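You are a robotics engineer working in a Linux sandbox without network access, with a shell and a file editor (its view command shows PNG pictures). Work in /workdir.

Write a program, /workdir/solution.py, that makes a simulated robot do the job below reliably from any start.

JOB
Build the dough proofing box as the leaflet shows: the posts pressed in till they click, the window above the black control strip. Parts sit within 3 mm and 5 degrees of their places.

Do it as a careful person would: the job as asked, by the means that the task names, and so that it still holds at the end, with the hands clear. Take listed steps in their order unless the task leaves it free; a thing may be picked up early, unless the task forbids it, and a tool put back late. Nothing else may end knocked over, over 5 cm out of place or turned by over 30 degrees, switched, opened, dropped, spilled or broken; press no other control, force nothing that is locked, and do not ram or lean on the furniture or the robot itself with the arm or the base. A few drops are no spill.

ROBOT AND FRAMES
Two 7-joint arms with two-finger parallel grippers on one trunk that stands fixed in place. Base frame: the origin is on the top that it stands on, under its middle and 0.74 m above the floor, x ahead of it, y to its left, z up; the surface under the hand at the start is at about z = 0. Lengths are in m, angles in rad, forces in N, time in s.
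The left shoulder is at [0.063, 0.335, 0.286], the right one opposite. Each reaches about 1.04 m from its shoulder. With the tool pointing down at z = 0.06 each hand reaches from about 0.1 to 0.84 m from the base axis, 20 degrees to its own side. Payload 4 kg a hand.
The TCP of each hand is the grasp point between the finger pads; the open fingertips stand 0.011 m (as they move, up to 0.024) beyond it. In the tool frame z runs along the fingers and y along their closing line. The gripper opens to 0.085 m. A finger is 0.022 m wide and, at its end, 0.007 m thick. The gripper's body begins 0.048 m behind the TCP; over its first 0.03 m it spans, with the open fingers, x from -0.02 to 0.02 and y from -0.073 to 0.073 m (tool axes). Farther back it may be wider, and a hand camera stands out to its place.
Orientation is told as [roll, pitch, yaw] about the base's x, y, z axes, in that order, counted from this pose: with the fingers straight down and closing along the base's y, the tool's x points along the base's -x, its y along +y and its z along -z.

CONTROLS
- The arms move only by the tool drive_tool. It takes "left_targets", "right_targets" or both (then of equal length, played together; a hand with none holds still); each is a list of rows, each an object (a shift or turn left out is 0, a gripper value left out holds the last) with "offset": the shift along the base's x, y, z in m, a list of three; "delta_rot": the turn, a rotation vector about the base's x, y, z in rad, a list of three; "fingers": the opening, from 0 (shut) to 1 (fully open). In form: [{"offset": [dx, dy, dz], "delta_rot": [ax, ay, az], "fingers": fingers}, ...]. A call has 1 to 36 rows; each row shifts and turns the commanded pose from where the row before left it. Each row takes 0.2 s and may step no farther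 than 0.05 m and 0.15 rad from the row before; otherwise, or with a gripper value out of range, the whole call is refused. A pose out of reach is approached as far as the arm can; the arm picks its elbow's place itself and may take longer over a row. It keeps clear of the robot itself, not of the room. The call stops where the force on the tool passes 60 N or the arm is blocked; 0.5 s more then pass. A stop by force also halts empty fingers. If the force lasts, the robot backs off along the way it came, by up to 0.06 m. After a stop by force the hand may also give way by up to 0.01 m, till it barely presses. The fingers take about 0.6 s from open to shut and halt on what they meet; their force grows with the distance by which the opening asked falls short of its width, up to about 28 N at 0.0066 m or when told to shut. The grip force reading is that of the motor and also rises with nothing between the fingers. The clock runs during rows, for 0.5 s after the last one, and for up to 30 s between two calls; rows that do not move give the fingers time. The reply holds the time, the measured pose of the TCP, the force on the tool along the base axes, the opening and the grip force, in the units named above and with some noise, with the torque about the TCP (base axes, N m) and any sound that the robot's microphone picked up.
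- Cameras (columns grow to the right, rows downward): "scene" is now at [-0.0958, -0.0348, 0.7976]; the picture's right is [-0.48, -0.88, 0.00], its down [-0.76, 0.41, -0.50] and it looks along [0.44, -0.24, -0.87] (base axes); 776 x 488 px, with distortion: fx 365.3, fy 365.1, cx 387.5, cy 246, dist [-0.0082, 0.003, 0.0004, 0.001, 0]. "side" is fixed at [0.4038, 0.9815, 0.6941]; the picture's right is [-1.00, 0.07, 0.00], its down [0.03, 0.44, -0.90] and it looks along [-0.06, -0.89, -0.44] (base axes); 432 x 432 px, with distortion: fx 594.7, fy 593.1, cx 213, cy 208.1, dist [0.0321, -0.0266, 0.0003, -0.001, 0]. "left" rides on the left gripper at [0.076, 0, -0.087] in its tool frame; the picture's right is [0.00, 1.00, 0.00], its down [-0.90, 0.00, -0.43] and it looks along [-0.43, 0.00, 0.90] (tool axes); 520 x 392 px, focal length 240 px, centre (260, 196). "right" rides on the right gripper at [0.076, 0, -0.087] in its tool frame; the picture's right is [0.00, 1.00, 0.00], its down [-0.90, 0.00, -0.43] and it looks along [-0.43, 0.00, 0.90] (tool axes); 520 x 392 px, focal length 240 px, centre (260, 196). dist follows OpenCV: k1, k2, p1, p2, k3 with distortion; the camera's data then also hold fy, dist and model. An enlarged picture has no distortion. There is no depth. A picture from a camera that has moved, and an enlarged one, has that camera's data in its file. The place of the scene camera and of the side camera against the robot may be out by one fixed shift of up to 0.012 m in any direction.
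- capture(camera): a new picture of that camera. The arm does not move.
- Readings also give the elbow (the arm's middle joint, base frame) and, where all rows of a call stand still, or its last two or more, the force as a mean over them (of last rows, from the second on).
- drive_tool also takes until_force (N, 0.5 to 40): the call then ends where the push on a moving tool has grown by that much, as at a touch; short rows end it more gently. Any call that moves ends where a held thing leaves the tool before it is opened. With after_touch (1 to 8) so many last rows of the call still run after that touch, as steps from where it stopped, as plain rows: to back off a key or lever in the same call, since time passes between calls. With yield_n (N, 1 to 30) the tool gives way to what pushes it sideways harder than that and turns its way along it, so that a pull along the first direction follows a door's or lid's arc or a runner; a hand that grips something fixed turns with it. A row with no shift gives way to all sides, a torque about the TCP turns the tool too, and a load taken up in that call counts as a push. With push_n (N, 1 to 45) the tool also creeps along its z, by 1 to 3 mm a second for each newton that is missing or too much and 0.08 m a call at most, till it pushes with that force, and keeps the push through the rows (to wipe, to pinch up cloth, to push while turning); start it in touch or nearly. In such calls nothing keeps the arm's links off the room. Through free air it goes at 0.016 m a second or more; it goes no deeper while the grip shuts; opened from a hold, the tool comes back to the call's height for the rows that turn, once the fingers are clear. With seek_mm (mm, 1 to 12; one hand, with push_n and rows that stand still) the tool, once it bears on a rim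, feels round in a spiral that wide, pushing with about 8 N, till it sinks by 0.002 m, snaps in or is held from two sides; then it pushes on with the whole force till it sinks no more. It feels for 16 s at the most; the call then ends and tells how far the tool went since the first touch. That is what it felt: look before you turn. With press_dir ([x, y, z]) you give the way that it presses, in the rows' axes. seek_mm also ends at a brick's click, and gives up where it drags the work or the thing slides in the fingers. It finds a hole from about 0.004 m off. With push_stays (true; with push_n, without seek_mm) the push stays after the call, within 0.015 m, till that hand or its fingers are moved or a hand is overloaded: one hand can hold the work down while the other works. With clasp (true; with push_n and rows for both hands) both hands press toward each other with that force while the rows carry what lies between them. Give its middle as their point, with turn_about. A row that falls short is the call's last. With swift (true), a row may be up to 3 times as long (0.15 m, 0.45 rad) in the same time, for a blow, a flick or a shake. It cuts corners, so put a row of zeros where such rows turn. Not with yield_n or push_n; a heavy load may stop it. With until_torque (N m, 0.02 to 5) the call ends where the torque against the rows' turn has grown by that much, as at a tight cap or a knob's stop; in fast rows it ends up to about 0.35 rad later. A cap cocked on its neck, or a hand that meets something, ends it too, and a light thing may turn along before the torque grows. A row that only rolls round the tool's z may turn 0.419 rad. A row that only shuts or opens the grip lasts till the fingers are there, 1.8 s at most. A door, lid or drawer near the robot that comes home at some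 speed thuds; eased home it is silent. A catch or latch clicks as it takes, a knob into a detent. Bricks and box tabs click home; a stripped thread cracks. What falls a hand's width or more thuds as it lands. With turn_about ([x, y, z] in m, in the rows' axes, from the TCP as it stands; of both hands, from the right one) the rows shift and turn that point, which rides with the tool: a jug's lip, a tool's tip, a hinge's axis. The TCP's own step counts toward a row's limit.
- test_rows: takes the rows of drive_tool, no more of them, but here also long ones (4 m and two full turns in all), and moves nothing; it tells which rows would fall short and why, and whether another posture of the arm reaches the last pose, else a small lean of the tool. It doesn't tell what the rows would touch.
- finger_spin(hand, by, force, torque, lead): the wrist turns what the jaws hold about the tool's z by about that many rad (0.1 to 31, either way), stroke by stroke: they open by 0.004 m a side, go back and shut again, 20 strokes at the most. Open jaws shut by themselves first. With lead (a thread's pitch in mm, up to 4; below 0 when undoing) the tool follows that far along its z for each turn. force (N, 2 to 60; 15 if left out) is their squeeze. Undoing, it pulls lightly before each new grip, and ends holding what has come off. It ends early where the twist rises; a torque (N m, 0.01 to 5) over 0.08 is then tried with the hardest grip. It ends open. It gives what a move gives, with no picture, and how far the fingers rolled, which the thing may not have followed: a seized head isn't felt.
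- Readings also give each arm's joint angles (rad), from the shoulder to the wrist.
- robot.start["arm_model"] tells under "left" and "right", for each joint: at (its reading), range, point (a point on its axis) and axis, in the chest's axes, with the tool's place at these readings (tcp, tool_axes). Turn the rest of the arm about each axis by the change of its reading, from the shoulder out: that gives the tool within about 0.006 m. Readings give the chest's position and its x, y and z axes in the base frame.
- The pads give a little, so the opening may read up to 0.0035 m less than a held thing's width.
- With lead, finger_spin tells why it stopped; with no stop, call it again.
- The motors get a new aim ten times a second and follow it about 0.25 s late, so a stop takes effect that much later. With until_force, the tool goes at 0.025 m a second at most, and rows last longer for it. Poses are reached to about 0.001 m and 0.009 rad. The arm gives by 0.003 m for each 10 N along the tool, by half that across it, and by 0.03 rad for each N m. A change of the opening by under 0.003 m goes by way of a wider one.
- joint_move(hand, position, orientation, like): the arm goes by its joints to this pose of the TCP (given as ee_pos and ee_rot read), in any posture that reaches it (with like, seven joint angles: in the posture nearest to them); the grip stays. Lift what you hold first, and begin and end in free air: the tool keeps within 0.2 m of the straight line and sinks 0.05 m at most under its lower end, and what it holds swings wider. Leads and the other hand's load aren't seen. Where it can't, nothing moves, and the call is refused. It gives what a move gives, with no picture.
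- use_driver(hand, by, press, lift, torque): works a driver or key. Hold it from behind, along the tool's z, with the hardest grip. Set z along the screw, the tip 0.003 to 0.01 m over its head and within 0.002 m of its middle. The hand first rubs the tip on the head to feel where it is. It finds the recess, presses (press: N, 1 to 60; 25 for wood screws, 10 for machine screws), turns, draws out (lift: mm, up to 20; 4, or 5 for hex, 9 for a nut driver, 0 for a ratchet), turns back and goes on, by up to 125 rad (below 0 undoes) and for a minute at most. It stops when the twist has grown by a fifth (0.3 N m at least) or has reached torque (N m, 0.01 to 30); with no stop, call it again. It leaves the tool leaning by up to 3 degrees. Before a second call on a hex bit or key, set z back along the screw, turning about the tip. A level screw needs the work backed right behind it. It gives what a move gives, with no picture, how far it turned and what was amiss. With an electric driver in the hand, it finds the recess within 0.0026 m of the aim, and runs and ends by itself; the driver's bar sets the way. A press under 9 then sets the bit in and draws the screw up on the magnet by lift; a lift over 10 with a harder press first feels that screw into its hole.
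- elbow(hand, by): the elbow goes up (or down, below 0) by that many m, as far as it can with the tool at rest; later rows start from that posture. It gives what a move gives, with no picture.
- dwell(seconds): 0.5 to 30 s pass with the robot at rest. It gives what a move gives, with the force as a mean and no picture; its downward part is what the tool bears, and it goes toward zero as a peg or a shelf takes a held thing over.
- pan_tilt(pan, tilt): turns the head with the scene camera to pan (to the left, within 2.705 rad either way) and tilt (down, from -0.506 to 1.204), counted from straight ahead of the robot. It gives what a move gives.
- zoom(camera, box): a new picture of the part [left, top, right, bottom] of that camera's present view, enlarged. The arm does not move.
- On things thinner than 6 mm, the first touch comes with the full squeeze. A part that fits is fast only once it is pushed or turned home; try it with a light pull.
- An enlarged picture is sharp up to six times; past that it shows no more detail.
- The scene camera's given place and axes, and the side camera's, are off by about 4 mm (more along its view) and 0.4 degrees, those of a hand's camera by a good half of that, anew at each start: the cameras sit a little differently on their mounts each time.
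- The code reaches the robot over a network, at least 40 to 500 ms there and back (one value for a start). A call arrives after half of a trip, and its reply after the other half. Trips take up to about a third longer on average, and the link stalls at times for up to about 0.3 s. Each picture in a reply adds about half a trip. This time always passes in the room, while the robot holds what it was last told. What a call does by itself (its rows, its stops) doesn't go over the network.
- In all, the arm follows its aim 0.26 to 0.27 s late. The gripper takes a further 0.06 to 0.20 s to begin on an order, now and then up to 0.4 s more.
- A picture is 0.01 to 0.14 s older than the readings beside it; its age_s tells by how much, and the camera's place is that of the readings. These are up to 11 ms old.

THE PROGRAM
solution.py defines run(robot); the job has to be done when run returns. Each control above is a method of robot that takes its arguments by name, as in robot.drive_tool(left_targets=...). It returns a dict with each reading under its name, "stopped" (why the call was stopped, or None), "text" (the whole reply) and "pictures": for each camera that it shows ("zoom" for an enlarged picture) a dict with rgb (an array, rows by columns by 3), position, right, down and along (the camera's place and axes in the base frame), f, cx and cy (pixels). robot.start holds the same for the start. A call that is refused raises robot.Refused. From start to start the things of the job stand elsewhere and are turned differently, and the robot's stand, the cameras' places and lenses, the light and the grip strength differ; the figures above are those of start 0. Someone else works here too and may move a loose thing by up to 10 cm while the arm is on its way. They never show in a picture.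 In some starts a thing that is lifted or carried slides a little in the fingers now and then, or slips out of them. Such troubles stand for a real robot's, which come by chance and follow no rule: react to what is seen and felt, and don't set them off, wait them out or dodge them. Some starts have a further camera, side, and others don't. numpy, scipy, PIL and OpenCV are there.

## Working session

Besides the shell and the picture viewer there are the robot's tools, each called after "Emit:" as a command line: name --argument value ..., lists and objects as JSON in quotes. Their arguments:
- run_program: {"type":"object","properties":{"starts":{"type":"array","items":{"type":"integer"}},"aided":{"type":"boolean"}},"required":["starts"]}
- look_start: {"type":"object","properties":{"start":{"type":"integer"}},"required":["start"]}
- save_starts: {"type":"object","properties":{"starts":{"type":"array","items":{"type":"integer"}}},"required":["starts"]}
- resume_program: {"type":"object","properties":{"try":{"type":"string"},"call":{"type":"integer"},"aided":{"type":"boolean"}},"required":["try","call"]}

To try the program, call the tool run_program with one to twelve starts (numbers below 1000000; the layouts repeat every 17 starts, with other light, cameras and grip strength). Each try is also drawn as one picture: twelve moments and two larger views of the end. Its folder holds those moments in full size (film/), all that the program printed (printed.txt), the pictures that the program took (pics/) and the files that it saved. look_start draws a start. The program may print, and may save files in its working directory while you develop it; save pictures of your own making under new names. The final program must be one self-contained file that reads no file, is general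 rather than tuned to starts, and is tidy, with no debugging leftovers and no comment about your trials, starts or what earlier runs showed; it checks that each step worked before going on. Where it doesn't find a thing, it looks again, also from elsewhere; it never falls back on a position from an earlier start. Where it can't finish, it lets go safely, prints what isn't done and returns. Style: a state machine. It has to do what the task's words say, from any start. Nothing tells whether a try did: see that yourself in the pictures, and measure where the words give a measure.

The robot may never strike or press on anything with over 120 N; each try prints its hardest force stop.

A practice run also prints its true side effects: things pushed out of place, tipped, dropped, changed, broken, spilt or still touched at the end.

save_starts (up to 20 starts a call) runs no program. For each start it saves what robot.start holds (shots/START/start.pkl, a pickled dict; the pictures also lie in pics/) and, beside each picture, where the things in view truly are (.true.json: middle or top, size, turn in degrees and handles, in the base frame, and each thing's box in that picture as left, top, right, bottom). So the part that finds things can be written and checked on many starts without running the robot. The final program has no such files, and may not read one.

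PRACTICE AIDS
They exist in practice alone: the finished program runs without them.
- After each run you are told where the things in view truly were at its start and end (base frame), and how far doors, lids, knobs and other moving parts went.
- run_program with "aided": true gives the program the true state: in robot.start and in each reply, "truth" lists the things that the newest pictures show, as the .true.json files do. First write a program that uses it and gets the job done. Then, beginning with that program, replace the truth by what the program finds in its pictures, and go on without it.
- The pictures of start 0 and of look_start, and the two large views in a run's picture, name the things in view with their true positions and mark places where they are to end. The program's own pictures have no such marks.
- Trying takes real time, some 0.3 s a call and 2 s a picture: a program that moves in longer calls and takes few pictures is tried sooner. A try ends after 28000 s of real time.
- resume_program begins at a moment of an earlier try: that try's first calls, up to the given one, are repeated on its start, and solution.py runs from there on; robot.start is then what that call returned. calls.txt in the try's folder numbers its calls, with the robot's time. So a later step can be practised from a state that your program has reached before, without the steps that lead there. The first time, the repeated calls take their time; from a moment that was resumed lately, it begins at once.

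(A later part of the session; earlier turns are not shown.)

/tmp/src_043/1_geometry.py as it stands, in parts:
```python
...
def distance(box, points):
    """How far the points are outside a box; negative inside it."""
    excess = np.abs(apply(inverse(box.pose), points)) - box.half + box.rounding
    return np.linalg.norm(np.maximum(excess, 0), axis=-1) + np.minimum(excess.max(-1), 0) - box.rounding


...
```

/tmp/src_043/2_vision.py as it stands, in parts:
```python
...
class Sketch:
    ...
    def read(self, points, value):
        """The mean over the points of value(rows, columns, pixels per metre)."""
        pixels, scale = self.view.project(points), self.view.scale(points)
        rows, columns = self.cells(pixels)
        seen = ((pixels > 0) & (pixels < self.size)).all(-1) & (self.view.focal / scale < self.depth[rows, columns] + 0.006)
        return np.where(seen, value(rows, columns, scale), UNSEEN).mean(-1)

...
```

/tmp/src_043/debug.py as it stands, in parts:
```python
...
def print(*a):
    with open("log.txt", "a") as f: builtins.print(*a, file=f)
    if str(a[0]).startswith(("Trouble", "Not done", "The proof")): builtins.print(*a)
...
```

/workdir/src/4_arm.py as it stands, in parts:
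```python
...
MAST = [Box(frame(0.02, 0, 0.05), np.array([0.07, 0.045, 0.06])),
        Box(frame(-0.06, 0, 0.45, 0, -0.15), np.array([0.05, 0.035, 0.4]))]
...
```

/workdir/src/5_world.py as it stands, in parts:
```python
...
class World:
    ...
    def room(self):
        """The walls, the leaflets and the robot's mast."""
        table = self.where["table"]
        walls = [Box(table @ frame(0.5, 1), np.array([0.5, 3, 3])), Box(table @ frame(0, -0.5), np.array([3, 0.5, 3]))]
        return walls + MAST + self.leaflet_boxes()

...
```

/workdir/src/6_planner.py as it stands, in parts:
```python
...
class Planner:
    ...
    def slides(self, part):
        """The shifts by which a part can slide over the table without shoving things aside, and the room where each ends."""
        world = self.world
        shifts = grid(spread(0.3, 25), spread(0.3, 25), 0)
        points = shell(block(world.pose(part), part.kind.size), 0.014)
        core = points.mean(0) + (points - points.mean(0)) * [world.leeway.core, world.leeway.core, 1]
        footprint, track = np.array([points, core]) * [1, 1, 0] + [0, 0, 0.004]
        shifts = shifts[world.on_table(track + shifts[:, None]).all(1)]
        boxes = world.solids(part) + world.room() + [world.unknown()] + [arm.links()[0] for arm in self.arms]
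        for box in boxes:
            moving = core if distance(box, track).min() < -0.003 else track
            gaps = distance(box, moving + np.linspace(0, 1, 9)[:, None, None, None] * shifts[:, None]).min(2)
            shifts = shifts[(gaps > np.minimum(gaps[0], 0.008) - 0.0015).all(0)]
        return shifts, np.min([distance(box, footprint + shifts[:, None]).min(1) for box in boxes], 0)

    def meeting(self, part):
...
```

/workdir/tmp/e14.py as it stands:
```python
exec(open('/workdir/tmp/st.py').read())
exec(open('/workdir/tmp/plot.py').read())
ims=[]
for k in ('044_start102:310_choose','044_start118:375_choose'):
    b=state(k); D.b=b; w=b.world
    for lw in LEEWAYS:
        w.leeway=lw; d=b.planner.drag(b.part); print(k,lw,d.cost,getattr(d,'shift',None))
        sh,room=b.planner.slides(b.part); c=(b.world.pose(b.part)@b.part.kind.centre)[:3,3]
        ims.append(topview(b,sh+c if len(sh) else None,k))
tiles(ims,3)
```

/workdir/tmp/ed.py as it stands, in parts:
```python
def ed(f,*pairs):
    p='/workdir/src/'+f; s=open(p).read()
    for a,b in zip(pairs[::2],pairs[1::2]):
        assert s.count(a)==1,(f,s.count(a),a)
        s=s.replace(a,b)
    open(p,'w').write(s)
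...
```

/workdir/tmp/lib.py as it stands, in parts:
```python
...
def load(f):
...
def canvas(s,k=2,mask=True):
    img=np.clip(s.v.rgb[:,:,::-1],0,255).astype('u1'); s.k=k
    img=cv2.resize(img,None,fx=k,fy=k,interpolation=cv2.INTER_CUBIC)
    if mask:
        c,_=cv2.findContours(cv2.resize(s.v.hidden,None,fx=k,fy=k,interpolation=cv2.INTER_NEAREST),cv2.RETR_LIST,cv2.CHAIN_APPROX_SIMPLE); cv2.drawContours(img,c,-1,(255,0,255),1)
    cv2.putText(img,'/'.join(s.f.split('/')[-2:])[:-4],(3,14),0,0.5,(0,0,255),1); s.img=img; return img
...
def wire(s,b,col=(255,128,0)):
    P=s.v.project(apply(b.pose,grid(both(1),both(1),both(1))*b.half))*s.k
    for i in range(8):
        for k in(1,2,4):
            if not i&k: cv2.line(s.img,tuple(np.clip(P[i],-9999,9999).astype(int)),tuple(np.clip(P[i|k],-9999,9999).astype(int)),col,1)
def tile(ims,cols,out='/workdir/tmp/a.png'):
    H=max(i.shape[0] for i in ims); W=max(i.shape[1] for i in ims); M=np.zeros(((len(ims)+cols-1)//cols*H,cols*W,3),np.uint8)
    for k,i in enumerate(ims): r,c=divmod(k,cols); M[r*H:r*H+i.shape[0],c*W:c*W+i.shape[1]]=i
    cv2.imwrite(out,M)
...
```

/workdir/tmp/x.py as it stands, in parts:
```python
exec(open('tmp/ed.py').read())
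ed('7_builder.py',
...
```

View /workdir/tmp/a.png

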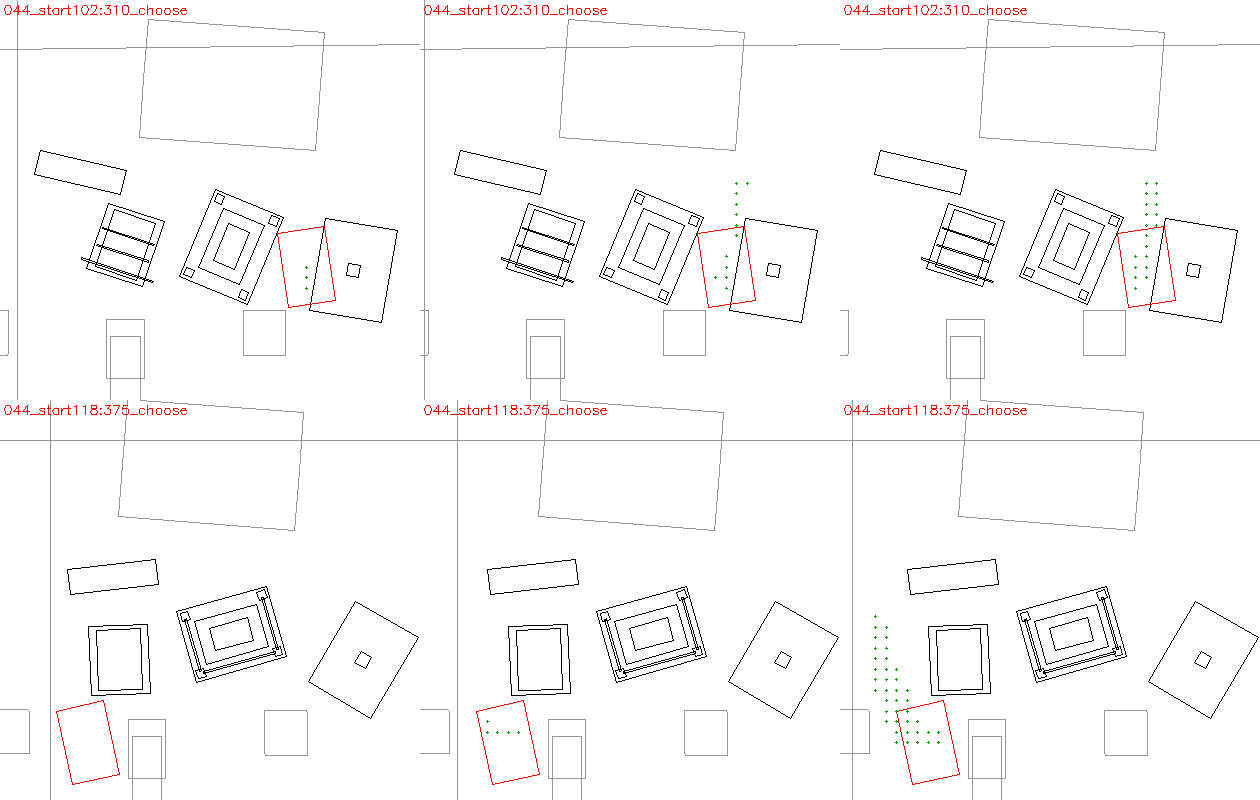

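```bash
cd /workdir && python3 - <<'E'
exec(open('tmp/ed.py').read())
ed('6_planner.py', """        return shifts, np.min([distance(box, footprint + shifts[:, None]).min(1) for box in boxes], 0)
""", """        room = np.array([distance(box, footprint + np.vstack([np.zeros(3), shifts])[:, None]).min(1) for box in boxes])
        clear = (room[:, 1:] > np.minimum(room[:, :1], 0) - 0.0015).all(0)
        return shifts[clear], room.min(0)[1:][clear]
""")
E
export OMP_NUM_THREADS=1 OPENBLAS_NUM_THREADS=1; python3 tmp/e14.py; cat tmp/loc.py; sed -n 30,60p tmp/lib.py; ls runs/044_start106/v4[0-4]*; bash tmp/lg.sh 044_start106 408 445 "measure"; grep -n "confirm True" runs/044_start106/log.txt | tail -n 1; ls runs/044_start106/v8[012]* | tail -n 12
```

```text
044_start102:310_choose Leeway(lane=0.15, core=1) inf None
044_start102:310_choose Leeway(lane=0.18, core=0.8) inf None
044_start102:310_choose Leeway(lane=0.24, core=0.6) 89.7778893472642 [0.1 0.  0. ]
044_start118:375_choose Leeway(lane=0.15, core=1) inf None
044_start118:375_choose Leeway(lane=0.18, core=0.8) inf None
044_start118:375_choose Leeway(lane=0.24, core=0.6) 31.517069886263666 [0.125 0.075 0.   ]
class Sketch:
    """The straight strokes in a view, and how far each pixel is from a stroke of each slant."""
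    SLANTS = 12

    def __init__(self, view):
        self.view = view
        detector = cv2.createLineSegmentDetector(cv2.LSD_REFINE_STD, 0.8, 0.6, 1.0)
        found = [np.zeros((0, 2, 2))]
        for tint, gain in ((LIGHT, 70), (COOL, 120), (GREEN, 120)):
            image = np.log(view.rgb + 8) @ np.array(tint, np.float32)
            lines = detector.detect(np.uint8(np.clip(128 + gain * (image - (image.max() + image.min()) / 2), 0, 255)))[0]
            found += [] if lines is None else [lines.reshape(-1, 2, 2) + 0.5]
        strokes = np.concatenate(found)
        length = np.linalg.norm(strokes[:, 1] - strokes[:, 0], axis=1)
        shown = sample(np.float32(view.hidden), strokes.mean(1)) == 0
        self.strokes, strokes = strokes[shown & (length > 18)], strokes[shown & (length > 7)]
        canvas = np.ones((self.SLANTS, *view.hidden.shape), np.uint8)
        for stroke, slant in zip(np.int32(strokes), self.slant(strokes[:, 1] - strokes[:, 0])):
            for index in (np.floor(slant), np.ceil(slant)):
                cv2.line(canvas[int(index) % self.SLANTS], *stroke, 0)
        self.distance = np.array([cv2.distanceTransform(layer, cv2.DIST_L2, 3) for layer in canvas])
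        self.distance[:, view.hidden > 0] = np.nan

    def slant(self, directions):
        return np.arctan2(directions[..., 1], directions[..., 0]) * self.SLANTS / np.pi

    def rays(self):
        """The directions from the eye to both ends of each long stroke."""
        local = np.concatenate([(self.strokes - self.view.centre) / self.view.focal, np.ones((len(self.strokes), 2, 1))], -1)
        return local @ self.view.to_camera[:3, :3]

    def agreement(self, wires, slack, count):
        """From 0 to 1, how well strokes follow that many points on each wire; not a number where they can't be seen."""
        shares = (np.arange(count)[:, None] + 0.5) / count
        ends = self.view.project(wires)
        points = wires[..., :1, :] * (1 - shares) + wires[..., 1:, :] * shares
        pixels = np.int32(np.clip(self.view.project(points), -1, 9999))
        size = np.array(self.view.hidden.shape[::-1])
        column, row = np.moveaxis(np.clip(pixels, 0, size - 1), -1, 0)
        slant = np.int32(np.round(self.slant(ends[..., 1, :] - ends[..., 0, :])))[..., None] % self.SLANTS
        miss = self.distance[slant, row, column] / (1.5 + slack * self.view.scale(points))
        return np.where(((pixels >= 0) & (pixels < size)).all(-1), np.maximum(1 - miss ** 2, 0), np.nan)


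def agreed(sketches, wires, slack, count):
    """The mean agreement of the sketches with each wire."""
    return np.mean([np.nan_to_num(sketch.agreement(wires, slack, count), nan=0.3).mean(-1) for sketch in sketches], 0)


def space_lines(sketches, known, most=60):
    """The edges in space that the sketches agree on best, but for those on the known boxes."""
    lines = []
    for first, second in itertools.combinations(sketches, 2):
        rays, others = first.rays(), second.rays()
        normals = unit(np.cross(others[:, 0], others[:, 1]))
        slope = np.einsum("ses,tk->ste".replace("ses", "sek"), rays, normals)
        depth = (normals @ (second.view.eye - first.view.eye))[:, None] / np.where(np.abs(slope) < 0.05, np.inf, slope)
        ends = first.view.eye + rays[:, None] * depth[..., None]
        stroke, other = np.nonzero(((ends[..., 2] > -0.005) & (ends[..., 2] < 0.22) & (depth > 0.05)).all(-1))
        ends, target = ends[stroke, other], second.strokes[other]
        along = target[:, 1] - target[:, 0]
        share = ((second.view.project(ends) - target[:, :1]) @ along[..., None])[..., 0] / (along ** 2).sum(1)[:, None]
        overlap = np.ptp(np.clip(share, 0, 1), axis=1) / np.maximum(np.ptp(share, axis=1), 1)
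        lines.append(ends[overlap > 0.5])
    lines = np.concatenate(lines)
    length = np.linalg.norm(lines[:, 1] - lines[:, 0], axis=1)
    fresh = np.min([distance(box, lines).max(1) for box in known], 0) > 0.003
    lines, length = (values[fresh & (length > 0.03) & (length < 0.24)] for values in (lines, length))
    merit = agreed(sketches, lines, 0, 8) + np.minimum(length, 0.1)
    return distinct(lines, merit, lambda line, kept: np.linalg.norm(kept.mean(1) - line.mean(0), axis=1) < 0.008, most)


def distinct(items, merit, alike, most):
    """The best items, leaving out those that are like a better one."""
    items, kept = items[np.argsort(-merit)], []
    while len(items) and len(kept) < most:
        kept.append(items[0])
        items = items[~alike(items[0], items)]
    return np.array(kept).reshape(-1, *items.shape[1:])


def guesses(sketches, wires, known, twins, most=10):
    """The likeliest poses of a wire frame: those that lay one of its wires on an edge in space."""
    lines = space_lines(sketches, known)
    spins = frame(yaw=np.arange(-np.pi, np.pi, np.pi / 36))
    poses = [np.zeros((0, 4, 4))]
    for wire in wires[(wires.sum(1)[:, :2] >= 0).all(1)]:
        length = np.linalg.norm(wire[1] - wire[0])
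        for line in np.concatenate([lines, lines[:, ::-1]]):
            spare = length - np.linalg.norm(line[1] - line[0])
            if spare > -0.01:
                slides = frame(z=spread(max(spare, 0) / 2, 1 + int(np.clip(spare / 0.008, 0, 2))))
                poses.append((rod(*line, 0).pose @ slides[:, None] @ spins @ inverse(rod(*wire, 0).pose)).reshape(-1, 4, 4))
    poses = np.concatenate(poses)
    placed = apply(poses, wires.reshape(-1, 3))
    possible = placed[..., 2].min(1) > -0.006
    for box in twins:
        possible &= distance(box, placed.mean(1)) > 0.008
    poses, placed = poses[possible], placed[possible].reshape(-1, *wires.shape)
    weight = np.sqrt(np.linalg.norm(wires[:, 1] - wires[:, 0], axis=1))
    merit = agreed(sketches, placed, 0.004, 4) @ weight / weight.sum()
    middle = wires.mean((0, 1))
    D.merit = np.sort(merit)[::-1]; D.lines = lines
    return distinct(poses, merit, lambda pose, rest: np.linalg.norm(apply(rest, [middle])[:, 0] - apply(pose, middle), axis=1) < 0.01, most)


def ring(corners):
    return np.stack([corners, np.roll(corners, 1, 0)], 1)


def rectangle(size, height):
    return np.array([(1, 1, 0), (1, -1, 0), (-1, -1, 0), (-1, 1, 0)]) * size / 2 + [0, 0, height]


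def wires_of(kind):
    if kind in PANELS:
        return ring(grid(both(kind.size[0] / 2), 0, (0, PANEL_HEIGHT))[[0, 1, 3, 2]])
    if kind is POST:
        ends = [rectangle(POST_SIZE, z) for z in (0, POST_SIZE[2])]
        return np.concatenate([np.stack(ends, 1), *map(ring, ends)])
    if kind is RACK:
        return np.concatenate([ring(rectangle((RACK_SIZE[0], 2 * SLAT_HALF, 0), RACK_SIZE[2]) + [0, y, 0]) for y in SLATS])
    return ring(rectangle(kind.size, LID_TOP if kind is LID else kind.size[2]))


def loose_post_edges(eye):
    """A post seen from any side: its outline, and the grooves that end at its foot."""
    half, top, foot = POST_SIZE[0] / 2, POST_SIZE[2], BASE_TOP - SOCKET_FLOOR
    edges = silhouette((-half, -half, 0), (half, half, top), eye, GREEN, spacing=0.002)
    for side in SIDES[SIDES @ unit(eye - [0, 0, top / 2]) > 0.4]:
        across = np.cross(side, (0, 0, 1))
        edges += [edge(half * side + sign * POST_CORE * across + [0, 0, foot], half * side + sign * POST_CORE * across + [0, 0, top],
                       sign * across, spacing=0.004) for sign in both(1)]
    return edges
        c,_=cv2.findContours(cv2.resize(s.v.hidden,None,fx=k,fy=k,interpolation=cv2.INTER_NEAREST),cv2.RETR_LIST,cv2.CHAIN_APPROX_SIMPLE); cv2.drawContours(img,c,-1,(255,0,255),1)
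    cv2.putText(img,'/'.join(s.f.split('/')[-2:])[:-4],(3,14),0,0.5,(0,0,255),1); s.img=img; return img
def dots(s,pix,col,r=1):
    for p in pix:
        if np.isfinite(p).all() and np.abs(p).max()<9999: cv2.circle(s.img,tuple(np.round((p*s.k-0.5)*16).astype(int)),int(r*16),col,-1,cv2.LINE_AA,4)
def edges(s,model,pose,reach=0.003,screens=()):
    E=Edges(*map(np.concatenate,zip(*model(apply(inverse(pose),s.v.eye)))))
    dots(s,s.v.project(apply(pose,E.point)),(0,255,0),0.8)
    if reach: dots(s,trace(s.v,model,pose,reach,screens)[1],(0,0,255),0.8)
def wire(s,b,col=(255,128,0)):
    P=s.v.project(apply(b.pose,grid(both(1),both(1),both(1))*b.half))*s.k
    for i in range(8):
        for k in(1,2,4):
            if not i&k: cv2.line(s.img,tuple(np.clip(P[i],-9999,9999).astype(int)),tuple(np.clip(P[i|k],-9999,9999).astype(int)),col,1)
def tile(ims,cols,out='/workdir/tmp/a.png'):
    H=max(i.shape[0] for i in ims); W=max(i.shape[1] for i in ims); M=np.zeros(((len(ims)+cols-1)//cols*H,cols*W,3),np.uint8)
    for k,i in enumerate(ims): r,c=divmod(k,cols); M[r*H:r*H+i.shape[0],c*W:c*W+i.shape[1]]=i
    cv2.imwrite(out,M)
def tpose(s,name):
    L=[t for t in s.T if t['name']==NAMES[name]]
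    return L and frame(*L[0]['centre'][:2],0,np.radians(L[0]['yaw']))
runs/044_start106/v414_window_locate_right.pkl
runs/044_start106/v417_window_locate_right.pkl
runs/044_start106/v420_window_locate_right.pkl
runs/044_start106/v424_window_locate_right.pkl
runs/044_start106/v427_window_locate_right.pkl
runs/044_start106/v430_window_locate_right.pkl
runs/044_start106/v433_window_locate_right.pkl
runs/044_start106/v436_window_locate_right.pkl
runs/044_start106/v439_window_locate_right.pkl
runs/044_start106/v443_window_locate_right.pkl
runs/044_start106/v446_window_locate_right.pkl
runs/044_start106/v449_window_locate_right.pkl
 #408 l (0.1717 -0.1936 0.2841 y-107.2 p-8.6) F [0.5, 0.5, -0.7] T [-0.01, 0.02, -0.04] op 0.0001 
Trouble: the window has left the fingers
#408 t=857 LOST window
#409 t=858 LOCATE window
 #427 find base 0.025 0.36 (0.2755 -0.3497 y-107.8) TE(2.0 4.3 0.5 y-6.2)
 #427 find base 0.15 0.39 (0.3145 -0.2267 y-173.4) TE(49.8 121.4 0.5 y-30.6)
 #427 find base 0.025 0.69 (0.2775 -0.3517 y-113.5) TE(0.6 1.8 0.5 y-0.5)
 #427 find base 0.15 0.69 (0.2765 -0.3507 y-113.3) TE(1.1 3.1 0.5 y-0.7)
 #427 find base 0.025 0.51 (0.2695 -0.3637 y-113.5) TE(-13.6 4.4 0.5 y-0.5)
 #427 find base 0.15 0.50 (0.2685 -0.3627 y-114.7) TE(-13.2 5.4 0.5 y0.7)
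 #427 find base 0.025 0.35 NO
 #427 find base 0.15 0.44 (0.1785 -0.4047 y-116.1) TE(-90.7 67.4 0.5 y2.1)
 #427 find base 0.025 0.62 (0.2755 -0.3477 y-114.9) TE(3.3 5.3 0.5 y0.9)
 #427 spot (0.0867 -0.0913 0.0806 y-100.0 p28.1 r-137) TE(-1.1 48.7 30.2 y-21.0 tilt101)
 #443 confirm False 0.36/312 (0.0856 -0.0921 0.0796 y-95.0 p35.3 r-134) tilt 139 TE(-0.2 48.2 29.2 y-26.0 tilt101) 
550:    #821 confirm True 0.71/259 (0.1016 -0.6662 0.0101 y161.6 p-0.2 r-90) tilt 90  TRUE-EST(210.5 -17.8 -553.1 y-12.6 tilt101) 
runs/044_start106/v802_window_locate_right.pkl
runs/044_start106/v805_window_locate_right.pkl
runs/044_start106/v809_window_locate_right.pkl
runs/044_start106/v812_window_locate_right.pkl
runs/044_start106/v815_window_locate_right.pkl
runs/044_start106/v818_window_locate_right.pkl
runs/044_start106/v821_window_locate_right.pkl
runs/044_start106/v829_window_locate_right.pkl
```

```bash
cd /workdir && cat src/2_vision.py
```

```text
# ---------------------------------------------------------------- pictures

# Colour weights. On log colours they give contrasts that shade and exposure leave alone.
COOL = (-1, 0, 1)
WARM = (1, 0, -1)
GREEN = (-1, 1, 0)
YELLOW = (0, 1, -1)
LIGHT = (0, 1, 0)
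BLUE = (0, 0, 1)

# One feature of a thing: its inner points exceed its outer points by `contrast` in `tint`.
# Where several points are stacked in one's place, the lowest value among them counts.
Cue = namedtuple("Cue", "tint contrast inner outer")
# Points on a thing's edges, with the direction along each edge, its outward side, the radius
# of its rounding and the tint in which the inside exceeds the outside (zero: any change).
Edges = namedtuple("Edges", "point along outward radius tint")


class View:
    """A picture, its camera, and a mask of the places in it that are hidden."""

    def __init__(self, shot, mount):
        self.rgb = np.asarray(shot["rgb"], np.float32)
        self.focal = float(shot["f"])
        self.centre = np.array([shot["cx"], shot["cy"]], float)
        if shot.get("dist") is not None:
            ideal = np.array([[self.focal, 0, shot["cx"]], [0, self.focal, shot["cy"]], [0, 0, 1]])
            lens = ideal.copy()
            lens[1, 1] = shot["fy"]
            self.rgb = cv2.undistort(self.rgb, lens, np.array(shot["dist"], float), None, ideal)
        axes = np.array([shot["right"], shot["down"], shot["along"]], float).T
        self.nominal = rigid(shot["position"], Rotation.from_matrix(axes).as_rotvec())
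        self.hidden = np.zeros(self.rgb.shape[:2], np.uint8)
        self.calibrated = bool(mount.any())
        self.remount(mount)

    def remount(self, mount):
        """Corrects the camera's pose by a shift and a turn in its own axes."""
        pose = self.nominal @ rigid(mount[:3], mount[3:])
        self.eye, self.to_camera = pose[:3, 3], inverse(pose)

    def project(self, points):
        local = apply(self.to_camera, points)
        return local[..., :2] / np.maximum(local[..., 2:], 1e-3) * self.focal + self.centre

    def rays(self, pixels):
        """The directions from the eye through the pixels, each one metre deep."""
        local = np.concatenate([(pixels - self.centre) / self.focal, np.ones((*pixels.shape[:-1], 1))], -1)
        return local @ self.to_camera[:3, :3]

    def scale(self, points):
        """Pixels per metre at the points."""
        return self.focal / np.maximum(apply(self.to_camera, points)[..., 2], 1e-3)

    def hide(self, boxes):
        for box in boxes:
            points = np.maximum(shell(box, 0.02), (-np.inf, -np.inf, 0))
            points = points[apply(self.to_camera, points)[:, 2] > 0.005]
            if len(points) > 2:
                pixels = np.clip(self.project(points), -30000, 30000).astype(np.int32)
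                cv2.fillConvexPoly(self.hidden, cv2.convexHull(pixels), 1)
        return self

    def without(self, boxes):
        """A copy in which the boxes are hidden too."""
        other = View.__new__(View)
        other.__dict__.update(self.__dict__, hidden=self.hidden.copy())
        return other.hide(boxes)

    def layer(self, tint, blur):
        """The log-colour picture in one tint, not a number where hidden."""
        image = np.log(self.rgb + 8) @ np.array(tint, np.float32)
        image = cv2.GaussianBlur(image, (0, 0), max(blur, 0.5))
        image[self.hidden > 0] = np.nan
        return image


def sample(image, pixels):
    """The image at the pixels, not a number outside it."""
    flat = (pixels.reshape(-1, 2) - 0.5).astype(np.float32)
    rows = np.concatenate([flat, np.zeros((-len(flat) % 1024, 2), np.float32)]).reshape(-1, 1024, 2)
    values = cv2.remap(image, np.clip(rows, -9, 9999), None, cv2.INTER_LINEAR, borderValue=(np.nan,) * 3)
    return values.reshape(-1, *image.shape[2:])[:len(flat)].reshape(pixels.shape[:-1] + image.shape[2:])


def match(view, cues, layers, places, unseen, stride=1):
    """How well the cues fit, from below 0 to 1, at each place (x, y, z, yaw)."""
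    turn, shift = view.to_camera[:3, :3].astype(np.float32), view.to_camera[:3, 3].astype(np.float32)
    places = places.astype(np.float32)
    origin = (places[:, :3] @ turn.T + shift)[:, None]
    cos, sin = np.cos(places[:, 3:]), np.sin(places[:, 3:])
    axes = np.stack([cos * turn[:, 0] + sin * turn[:, 1], cos * turn[:, 1] - sin * turn[:, 0],
                     np.broadcast_to(turn[:, 2], (len(places), 3))], 1)

    def look_up(image, points):
        points = points[::stride].astype(np.float32)
        local = origin + points.reshape(-1, 3) @ axes
        pixels = local[..., :2] * (view.focal / np.maximum(local[..., 2:], 1e-3)) + view.centre.astype(np.float32)
        return sample(image, pixels).reshape(len(places), len(points), -1).min(-1)

    scores = []
    for cue in cues:
        image = layers[cue.tint]
        step = (look_up(image, cue.inner) - look_up(image, cue.outer)) / cue.contrast
        scores.append(np.where(np.isnan(step), unseen, np.clip(step, -0.5, 1)).mean(1))
    return (np.mean(scores, 0) + np.min(scores, 0)) / 2


def search(view, model, places, step, turn, unseen=0.3, rounds=2):
    """The best pose and its score, among the places (x, y, z, yaw) and close around the best of them.

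    model(margin) gives the cues with their points that far from the thing's edges.
    step and turn tell how far the places lie apart.
    """
    scale = np.median(view.scale(places[::1 + len(places) // 500, :3]))
    for remaining in range(rounds, -1, -1):
        cues = model(max(step, 1.5 / scale))
        layers = {tint: view.layer(tint, 0.35 * step * scale) for tint in {cue.tint for cue in cues}}
        if len(places) > 5000:
            rough = np.concatenate([match(view, cues, layers, part, unseen, stride=5)
                                    for part in np.array_split(places, 1 + len(places) // 20000)])
            places = places[np.argsort(-rough)[:4000]]
        scores = match(view, cues, layers, places, unseen)
        if not remaining:
            break
        step, turn = step / 2, turn / 2
        nearby = grid(spread(2 * step, 5), spread(2 * step, 5), 0, spread(2 * turn, 5))
        places = (places[np.argsort(-scores)[:16], None] + nearby).reshape(-1, 4)
    return frame(*places[np.argmax(scores)]), float(scores.max())


def stacked(points, shifts):
    return points[:, None] + np.array(shifts, float)


def outline(half_x, half_y, heights, margin, count=7):
    """Pairs of points just inside and just outside a block that spans these heights."""
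    def ring(offset):
        return stacked(np.concatenate([grid(spread(0.8 * half_x, count), both(half_y + offset), 0),
                                       grid(both(half_x + offset), spread(0.75 * half_y, count - 2), 0)]),
                       grid(0, 0, heights))
    return ring(-margin), ring(margin)


def edge(start, end, outward, tint=(0, 0, 0), radius=0.0, spacing=0.005):
    start, end = np.array(start, float), np.array(end, float)
    count = max(2, int(np.linalg.norm(end - start) / spacing))
    points = start + np.outer((np.arange(count) + 0.5) / count, end - start)
    return Edges(points, *[np.tile(np.array(value, float), (count, 1))
                           for value in (unit(end - start), outward, [radius], tint)])


def silhouette(low, high, eye, tint, trim=0.002, radius=0.0, spacing=0.005, keep=lambda outward: True):
    """The edges that outline the box from low to high, as the eye sees it."""
    bounds = np.array([low, high], float)
    facing = np.array([eye < bounds[0], eye > bounds[1]])
    edges = []
    for axis, first, second in itertools.product(range(3), (0, 1), (0, 1)):
        across = [(axis + 1) % 3, (axis + 2) % 3]
        outward = np.zeros(3)
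        outward[across] = 2 * first - 1, 2 * second - 1
        if facing[first, across[0]] != facing[second, across[1]] and keep(outward):
            ends = bounds + np.outer([trim, -trim], np.eye(3)[axis])
            ends[:, across] = bounds[[first, second], across] - radius * outward[across]
            if ends[1, axis] > ends[0, axis]:
                edges.append(edge(*ends, outward, tint, radius, spacing))
    return edges


def moved(model, offset):
    """The edge model of a part that lies at this offset."""
    turn = offset[:3, :3].T
    return lambda eye: [line._replace(point=apply(offset, line.point), along=line.along @ turn, outward=line.outward @ turn)
                        for line in model(apply(inverse(offset), eye))]


def joined(*models):
    return lambda eye: [line for model in models for line in model(eye)]


def trace(view, model, pose, reach, screens):
    """Finds a thing's edges within reach of where its pose puts them.

    Gives the edge points in the thing's frame, the pixels found for them, the edges' normals
    in the picture, and the thing's axis that each edge point runs along: of those found, and of all in view.
    """
    eye = apply(inverse(pose), view.eye)
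    edges = Edges(*map(np.concatenate, zip(*model(eye))))
    side = unit(np.cross(edges.along, edges.point - eye))
    side *= np.sign((side * edges.outward).sum(1, keepdims=True))
    local = edges.point + edges.radius * side
    points = apply(pose, local)
    pixels = view.project(points)
    along = unit(view.project(apply(pose, local + 1e-4 * edges.along)) - pixels)
    normal = along[:, ::-1] * [1, -1]
    normal *= np.sign((normal * (view.project(apply(pose, local + 1e-4 * side)) - pixels)).sum(1, keepdims=True))

    span = np.clip(reach * view.scale(points), 2, 40)[:, None]
    offsets = np.arange(-np.ceil(span.max()) - 2, np.ceil(span.max()) + 2.1, 0.5)
    probes = (pixels[:, None, None] + offsets[:, None] * normal[:, None, None]
              + spread(2.5, 5)[:, None, None] * along[:, None, None])
    profile = sample(np.where(view.hidden[..., None] > 0, np.float32(np.nan), view.rgb), probes).mean(1)
    change, offsets = profile[:, :-4] - profile[:, 4:], offsets[2:-2]
    level = (profile[:, :-4] + profile[:, 4:]).mean(-1) / 2 + 40
    strength = np.where(edges.tint.any(1, keepdims=True), (change * edges.tint[:, None]).sum(-1),
                        np.linalg.norm(change, axis=-1) / 1.7)
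    visible = ~np.isnan(strength[:, np.abs(offsets) <= 2]).any(1) & (first_hit(view.eye, points - view.eye, screens) > 1)
    strength, level = np.nan_to_num(strength), np.nan_to_num(level, nan=1)
    peaks = (strength >= np.roll(strength, 1, 1)) & (strength >= np.roll(strength, -1, 1)) & (np.abs(offsets) <= span)
    merit = np.where(peaks, np.minimum(strength / level, 0.4), 0) * (1 - 0.6 * (offsets / span) ** 2)
    best = merit.argmax(1)
    rows = np.arange(len(best))
    weight = np.maximum(strength - 0.5 * strength[rows, best, None], 0) * (np.abs(offsets - offsets[best, None]) <= 2)
    found = pixels + normal * ((weight @ offsets) / np.maximum(weight.sum(1), 1e-6))[:, None]
    good = visible & (merit[rows, best] > 0.035)
    ways = np.abs(edges.along).argmax(1)
    return local[good], found[good], normal[good], ways[good], ways[visible]


Fit = namedtuple("Fit", "pose values support weakest count seen")
POINTS_ALIKE = 6    # neighbouring edge points share their errors, so about this many count as one


def fit(views, model, pose_of, prior, reaches, screens=()):
    """Adjusts the values that pose_of(values, view) turns into a pose till the model's edges lie on the pictures'.

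    prior tells how far each value is expected to be from zero. Of the edge points that
    were seen, count were met; support is their share, weakest the least share along any one axis.
    """
    prior = np.array(prior, float)
    values = np.zeros(len(prior))
    for reach in reaches:
        traces = [trace(view, model, pose_of(values, view), reach, screens) for view in views]
        scales = [view.scale(apply(pose_of(values, view), local)) for view, (local, *_) in zip(views, traces)]

        def misses(trial):
            return np.concatenate([((view.project(apply(pose_of(trial, view), local)) - found) * normal).sum(1) / scale
                                   for view, (local, found, normal, *_), scale in zip(views, traces, scales)])

        def cost(trial):
            error = misses(trial) / (reach / 4)
            return np.concatenate([np.sign(error) * np.sqrt(np.log1p(error ** 2) / POINTS_ALIKE), trial / prior])

        values = least_squares(cost, values, x_scale=prior, max_nfev=20).x
    traced, visible = (np.concatenate(ways) for ways in list(zip(*traces))[3:])
    met, seen = (np.bincount(ways, minlength=3) for ways in (traced[np.abs(misses(values)) < reaches[-1] / 2], visible))
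    support, weakest = met.sum() / max(1, seen.sum()), np.min((met + 1) / (seen + 1))
    return Fit(pose_of(values, views[0]), values, support, weakest, met.sum(), seen.sum())


# What a thing in any pose is found by: its straight edges, and points inside its outline
# that exceed the table by `contrast` in `tint`.
Shape = namedtuple("Shape", "wires inside tint contrast")
SLANTS = 12
UNSEEN = 0.3    # what a point that can't be seen counts for


def slant(lines):
    along = lines[..., 1, :] - lines[..., 0, :]
    return np.arctan2(along[..., 1], along[..., 0]) * SLANTS / np.pi


def dotted(lines, count):
    """Evenly spaced points on each line."""
    shares = (np.arange(count)[:, None] + 0.5) / count
    return lines[..., :1, :] * (1 - shares) + lines[..., 1:, :] * shares


class Sketch:
    """The straight strokes in a view that aren't edges of the known boxes, and its colour."""

    def __init__(self, view, known, shape):
        self.view, self.size = view, np.array(view.hidden.shape[::-1])
        detector = cv2.createLineSegmentDetector(cv2.LSD_REFINE_STD, 0.8, 0.6, 1.0)
        strokes = [np.zeros((0, 2, 2))]
        for tint, gain in ((LIGHT, 70), (COOL, 120), (GREEN, 120)):
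            image = np.log(view.rgb + 8) @ np.array(tint, np.float32)
            lines = detector.detect(np.uint8(np.clip(128 + gain * (image - (image.max() + image.min()) / 2), 0, 255)))[0]
            strokes += [] if lines is None else [lines.reshape(-1, 2, 2) + 0.5]
        strokes = np.concatenate(strokes)
        wires = np.concatenate([wire_frame(box) for box in known])
        wires = wires[(apply(view.to_camera, wires)[..., 2] > 0.03).all(1)]
        apart = self.distances(view.project(wires))[(self.bins(strokes), *self.cells(dotted(strokes, 5)))]
        strokes = strokes[(apart.mean(1) > 2.5) & (sample(np.float32(view.hidden), strokes.mean(1)) == 0)]
        self.strokes = strokes[lengths(strokes) > 18]
        self.apart = self.distances(strokes[lengths(strokes) > 7])
        pixels = grid(np.arange(self.size[1]), np.arange(self.size[0]))[:, ::-1] + 0.5
        self.depth = np.where(view.hidden, 0, first_hit(view.eye, view.rays(pixels), known).reshape(view.hidden.shape))
        colour = view.layer(shape.tint, 1)
        self.colour = np.clip(3 * (colour - np.nanpercentile(colour, 20)) / shape.contrast - 2, 0, 1)

    def distances(self, lines):
        """For each slant, how far each pixel is from a line of that slant."""
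        canvas = np.ones((SLANTS, *self.view.hidden.shape), np.uint8)
        for line, angle in zip(np.int32(lines), slant(lines)):
            for index in (np.floor(angle), np.ceil(angle)):
                cv2.line(canvas[int(index) % SLANTS], *line, 0)
        return np.minimum([cv2.distanceTransform(layer, cv2.DIST_L2, 3) for layer in canvas], 999)

    @staticmethod
    def bins(lines):
        return np.int32(np.round(slant(lines)))[..., None] % SLANTS

    def cells(self, pixels):
        return np.moveaxis(np.int32(np.clip(pixels, 0, self.size - 1)), -1, 0)[::-1]

    def read(self, points, value):
        """The mean over the points of value(rows, columns, pixels per metre)."""
        pixels, scale = self.view.project(points), self.view.scale(points)
        rows, columns = self.cells(pixels)
        seen = ((pixels > 0) & (pixels < self.size)).all(-1) & (self.view.focal / scale < self.depth[rows, columns] + 0.006)
        return np.where(seen, value(rows, columns, scale), UNSEEN).mean(-1)

    def on_strokes(self, wires, slack, count):
        """From 0 to 1, how well strokes follow that many points on each wire, within the slack."""
        bins = self.bins(self.view.project(wires))
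        return self.read(dotted(wires, count), lambda rows, columns, scale:
                         np.maximum(1 - (self.apart[bins, rows, columns] / (1.5 + slack * scale)) ** 2, 0))

    def in_colour(self, points):
        return self.read(points, lambda rows, columns, _: self.colour[rows, columns])


def space_lines(sketches, most=60):
    """The edges over the table that the sketches agree on best."""
    lines = []
    for first, second in itertools.combinations(sketches, 2):
        rays, others = first.view.rays(first.strokes), second.view.rays(second.strokes)
        normals = unit(np.cross(others[:, 0], others[:, 1]))
        slope = np.einsum("sek,tk->ste", rays, normals)
        depth = (normals @ (second.view.eye - first.view.eye))[:, None] / np.where(np.abs(slope) < 0.05, np.inf, slope)
        ends = first.view.eye + rays[:, None] * depth[..., None]
        stroke, other = np.nonzero(((ends[..., 2] > -0.005) & (ends[..., 2] < 0.24) & (depth > 0.05)).all(-1))
        ends, target = ends[stroke, other], second.strokes[other]
        along = target[:, 1] - target[:, 0]
        share = np.einsum("sek,sk->se", second.view.project(ends) - target[:, :1], along) / lengths(target)[:, None] ** 2
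        lines.append(ends[np.ptp(np.clip(share, 0, 1), axis=1) > 0.4 * np.maximum(np.ptp(share, axis=1), 1)])
    lines = np.concatenate(lines)
    lines = lines[(lengths(lines) > 0.03) & (lengths(lines) < 0.24)]
    merit = np.mean([sketch.on_strokes(lines, 0, 8) for sketch in sketches], 0) + np.minimum(lengths(lines), 0.1)
    return distinct(lines, merit, lines.mean(1), 0.008, most)


def hunches(sketches, shape):
    """The poses that lay one of a shape's wires on an edge in space."""
    lines = space_lines(sketches)
    spins = frame(yaw=np.arange(-np.pi, np.pi, np.pi / 36))
    poses = [np.zeros((0, 4, 4))]
    for wire in shape.wires[(shape.wires.sum(1)[:, :2] >= 0).all(1)]:
        for line in np.concatenate([lines, lines[:, ::-1]]):
            spare = lengths(wire) - lengths(line)
            if spare > -0.01:
                slides = frame(z=spread(max(spare, 0) / 2, 1 + int(np.clip(spare / 0.008, 0, 2))))
                poses.append((rod(*line, 0).pose @ slides[:, None] @ spins @ inverse(rod(*wire, 0).pose)).reshape(-1, 4, 4))
    return np.concatenate(poses)


def likeness(sketches, shape, poses, slack):
    """From 0 to 1, how well the sketches show the shape in each pose."""
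    wires = apply(poses, shape.wires.reshape(-1, 3)).reshape(len(poses), *shape.wires.shape)
    weight = np.sqrt(lengths(shape.wires))
    outline = np.mean([sketch.on_strokes(wires, slack, 4) for sketch in sketches], 0) @ weight / weight.sum()
    return outline * (1 + np.mean([sketch.in_colour(apply(poses, shape.inside)) for sketch in sketches], 0)) / 2
```

```bash
cd /workdir && cat > tmp/e15.py <<'E'
exec(open('/workdir/tmp/lib.py').read())
S_=[load('044_start106:%d'%n) for n in (414,417,420,424,427)]
ims=[]
for s in S_:
    canvas(s,1); ims.append(s.img)
    for B in MAST[:1]: wire(s,B)
tile(ims,3)
print([t for t in S_[-1].T if 'window' in t['name']])
E
python3 tmp/e15.py
```

```text
[{'name': 'clear window panel', 'centre': [0.075, -0.075, 0.027], 'size': [0.179, 0.004, 0.114], 'yaw': -121.0, 'tilt': 101, 'foot_top_z': [0.0, 0.054]}]
```

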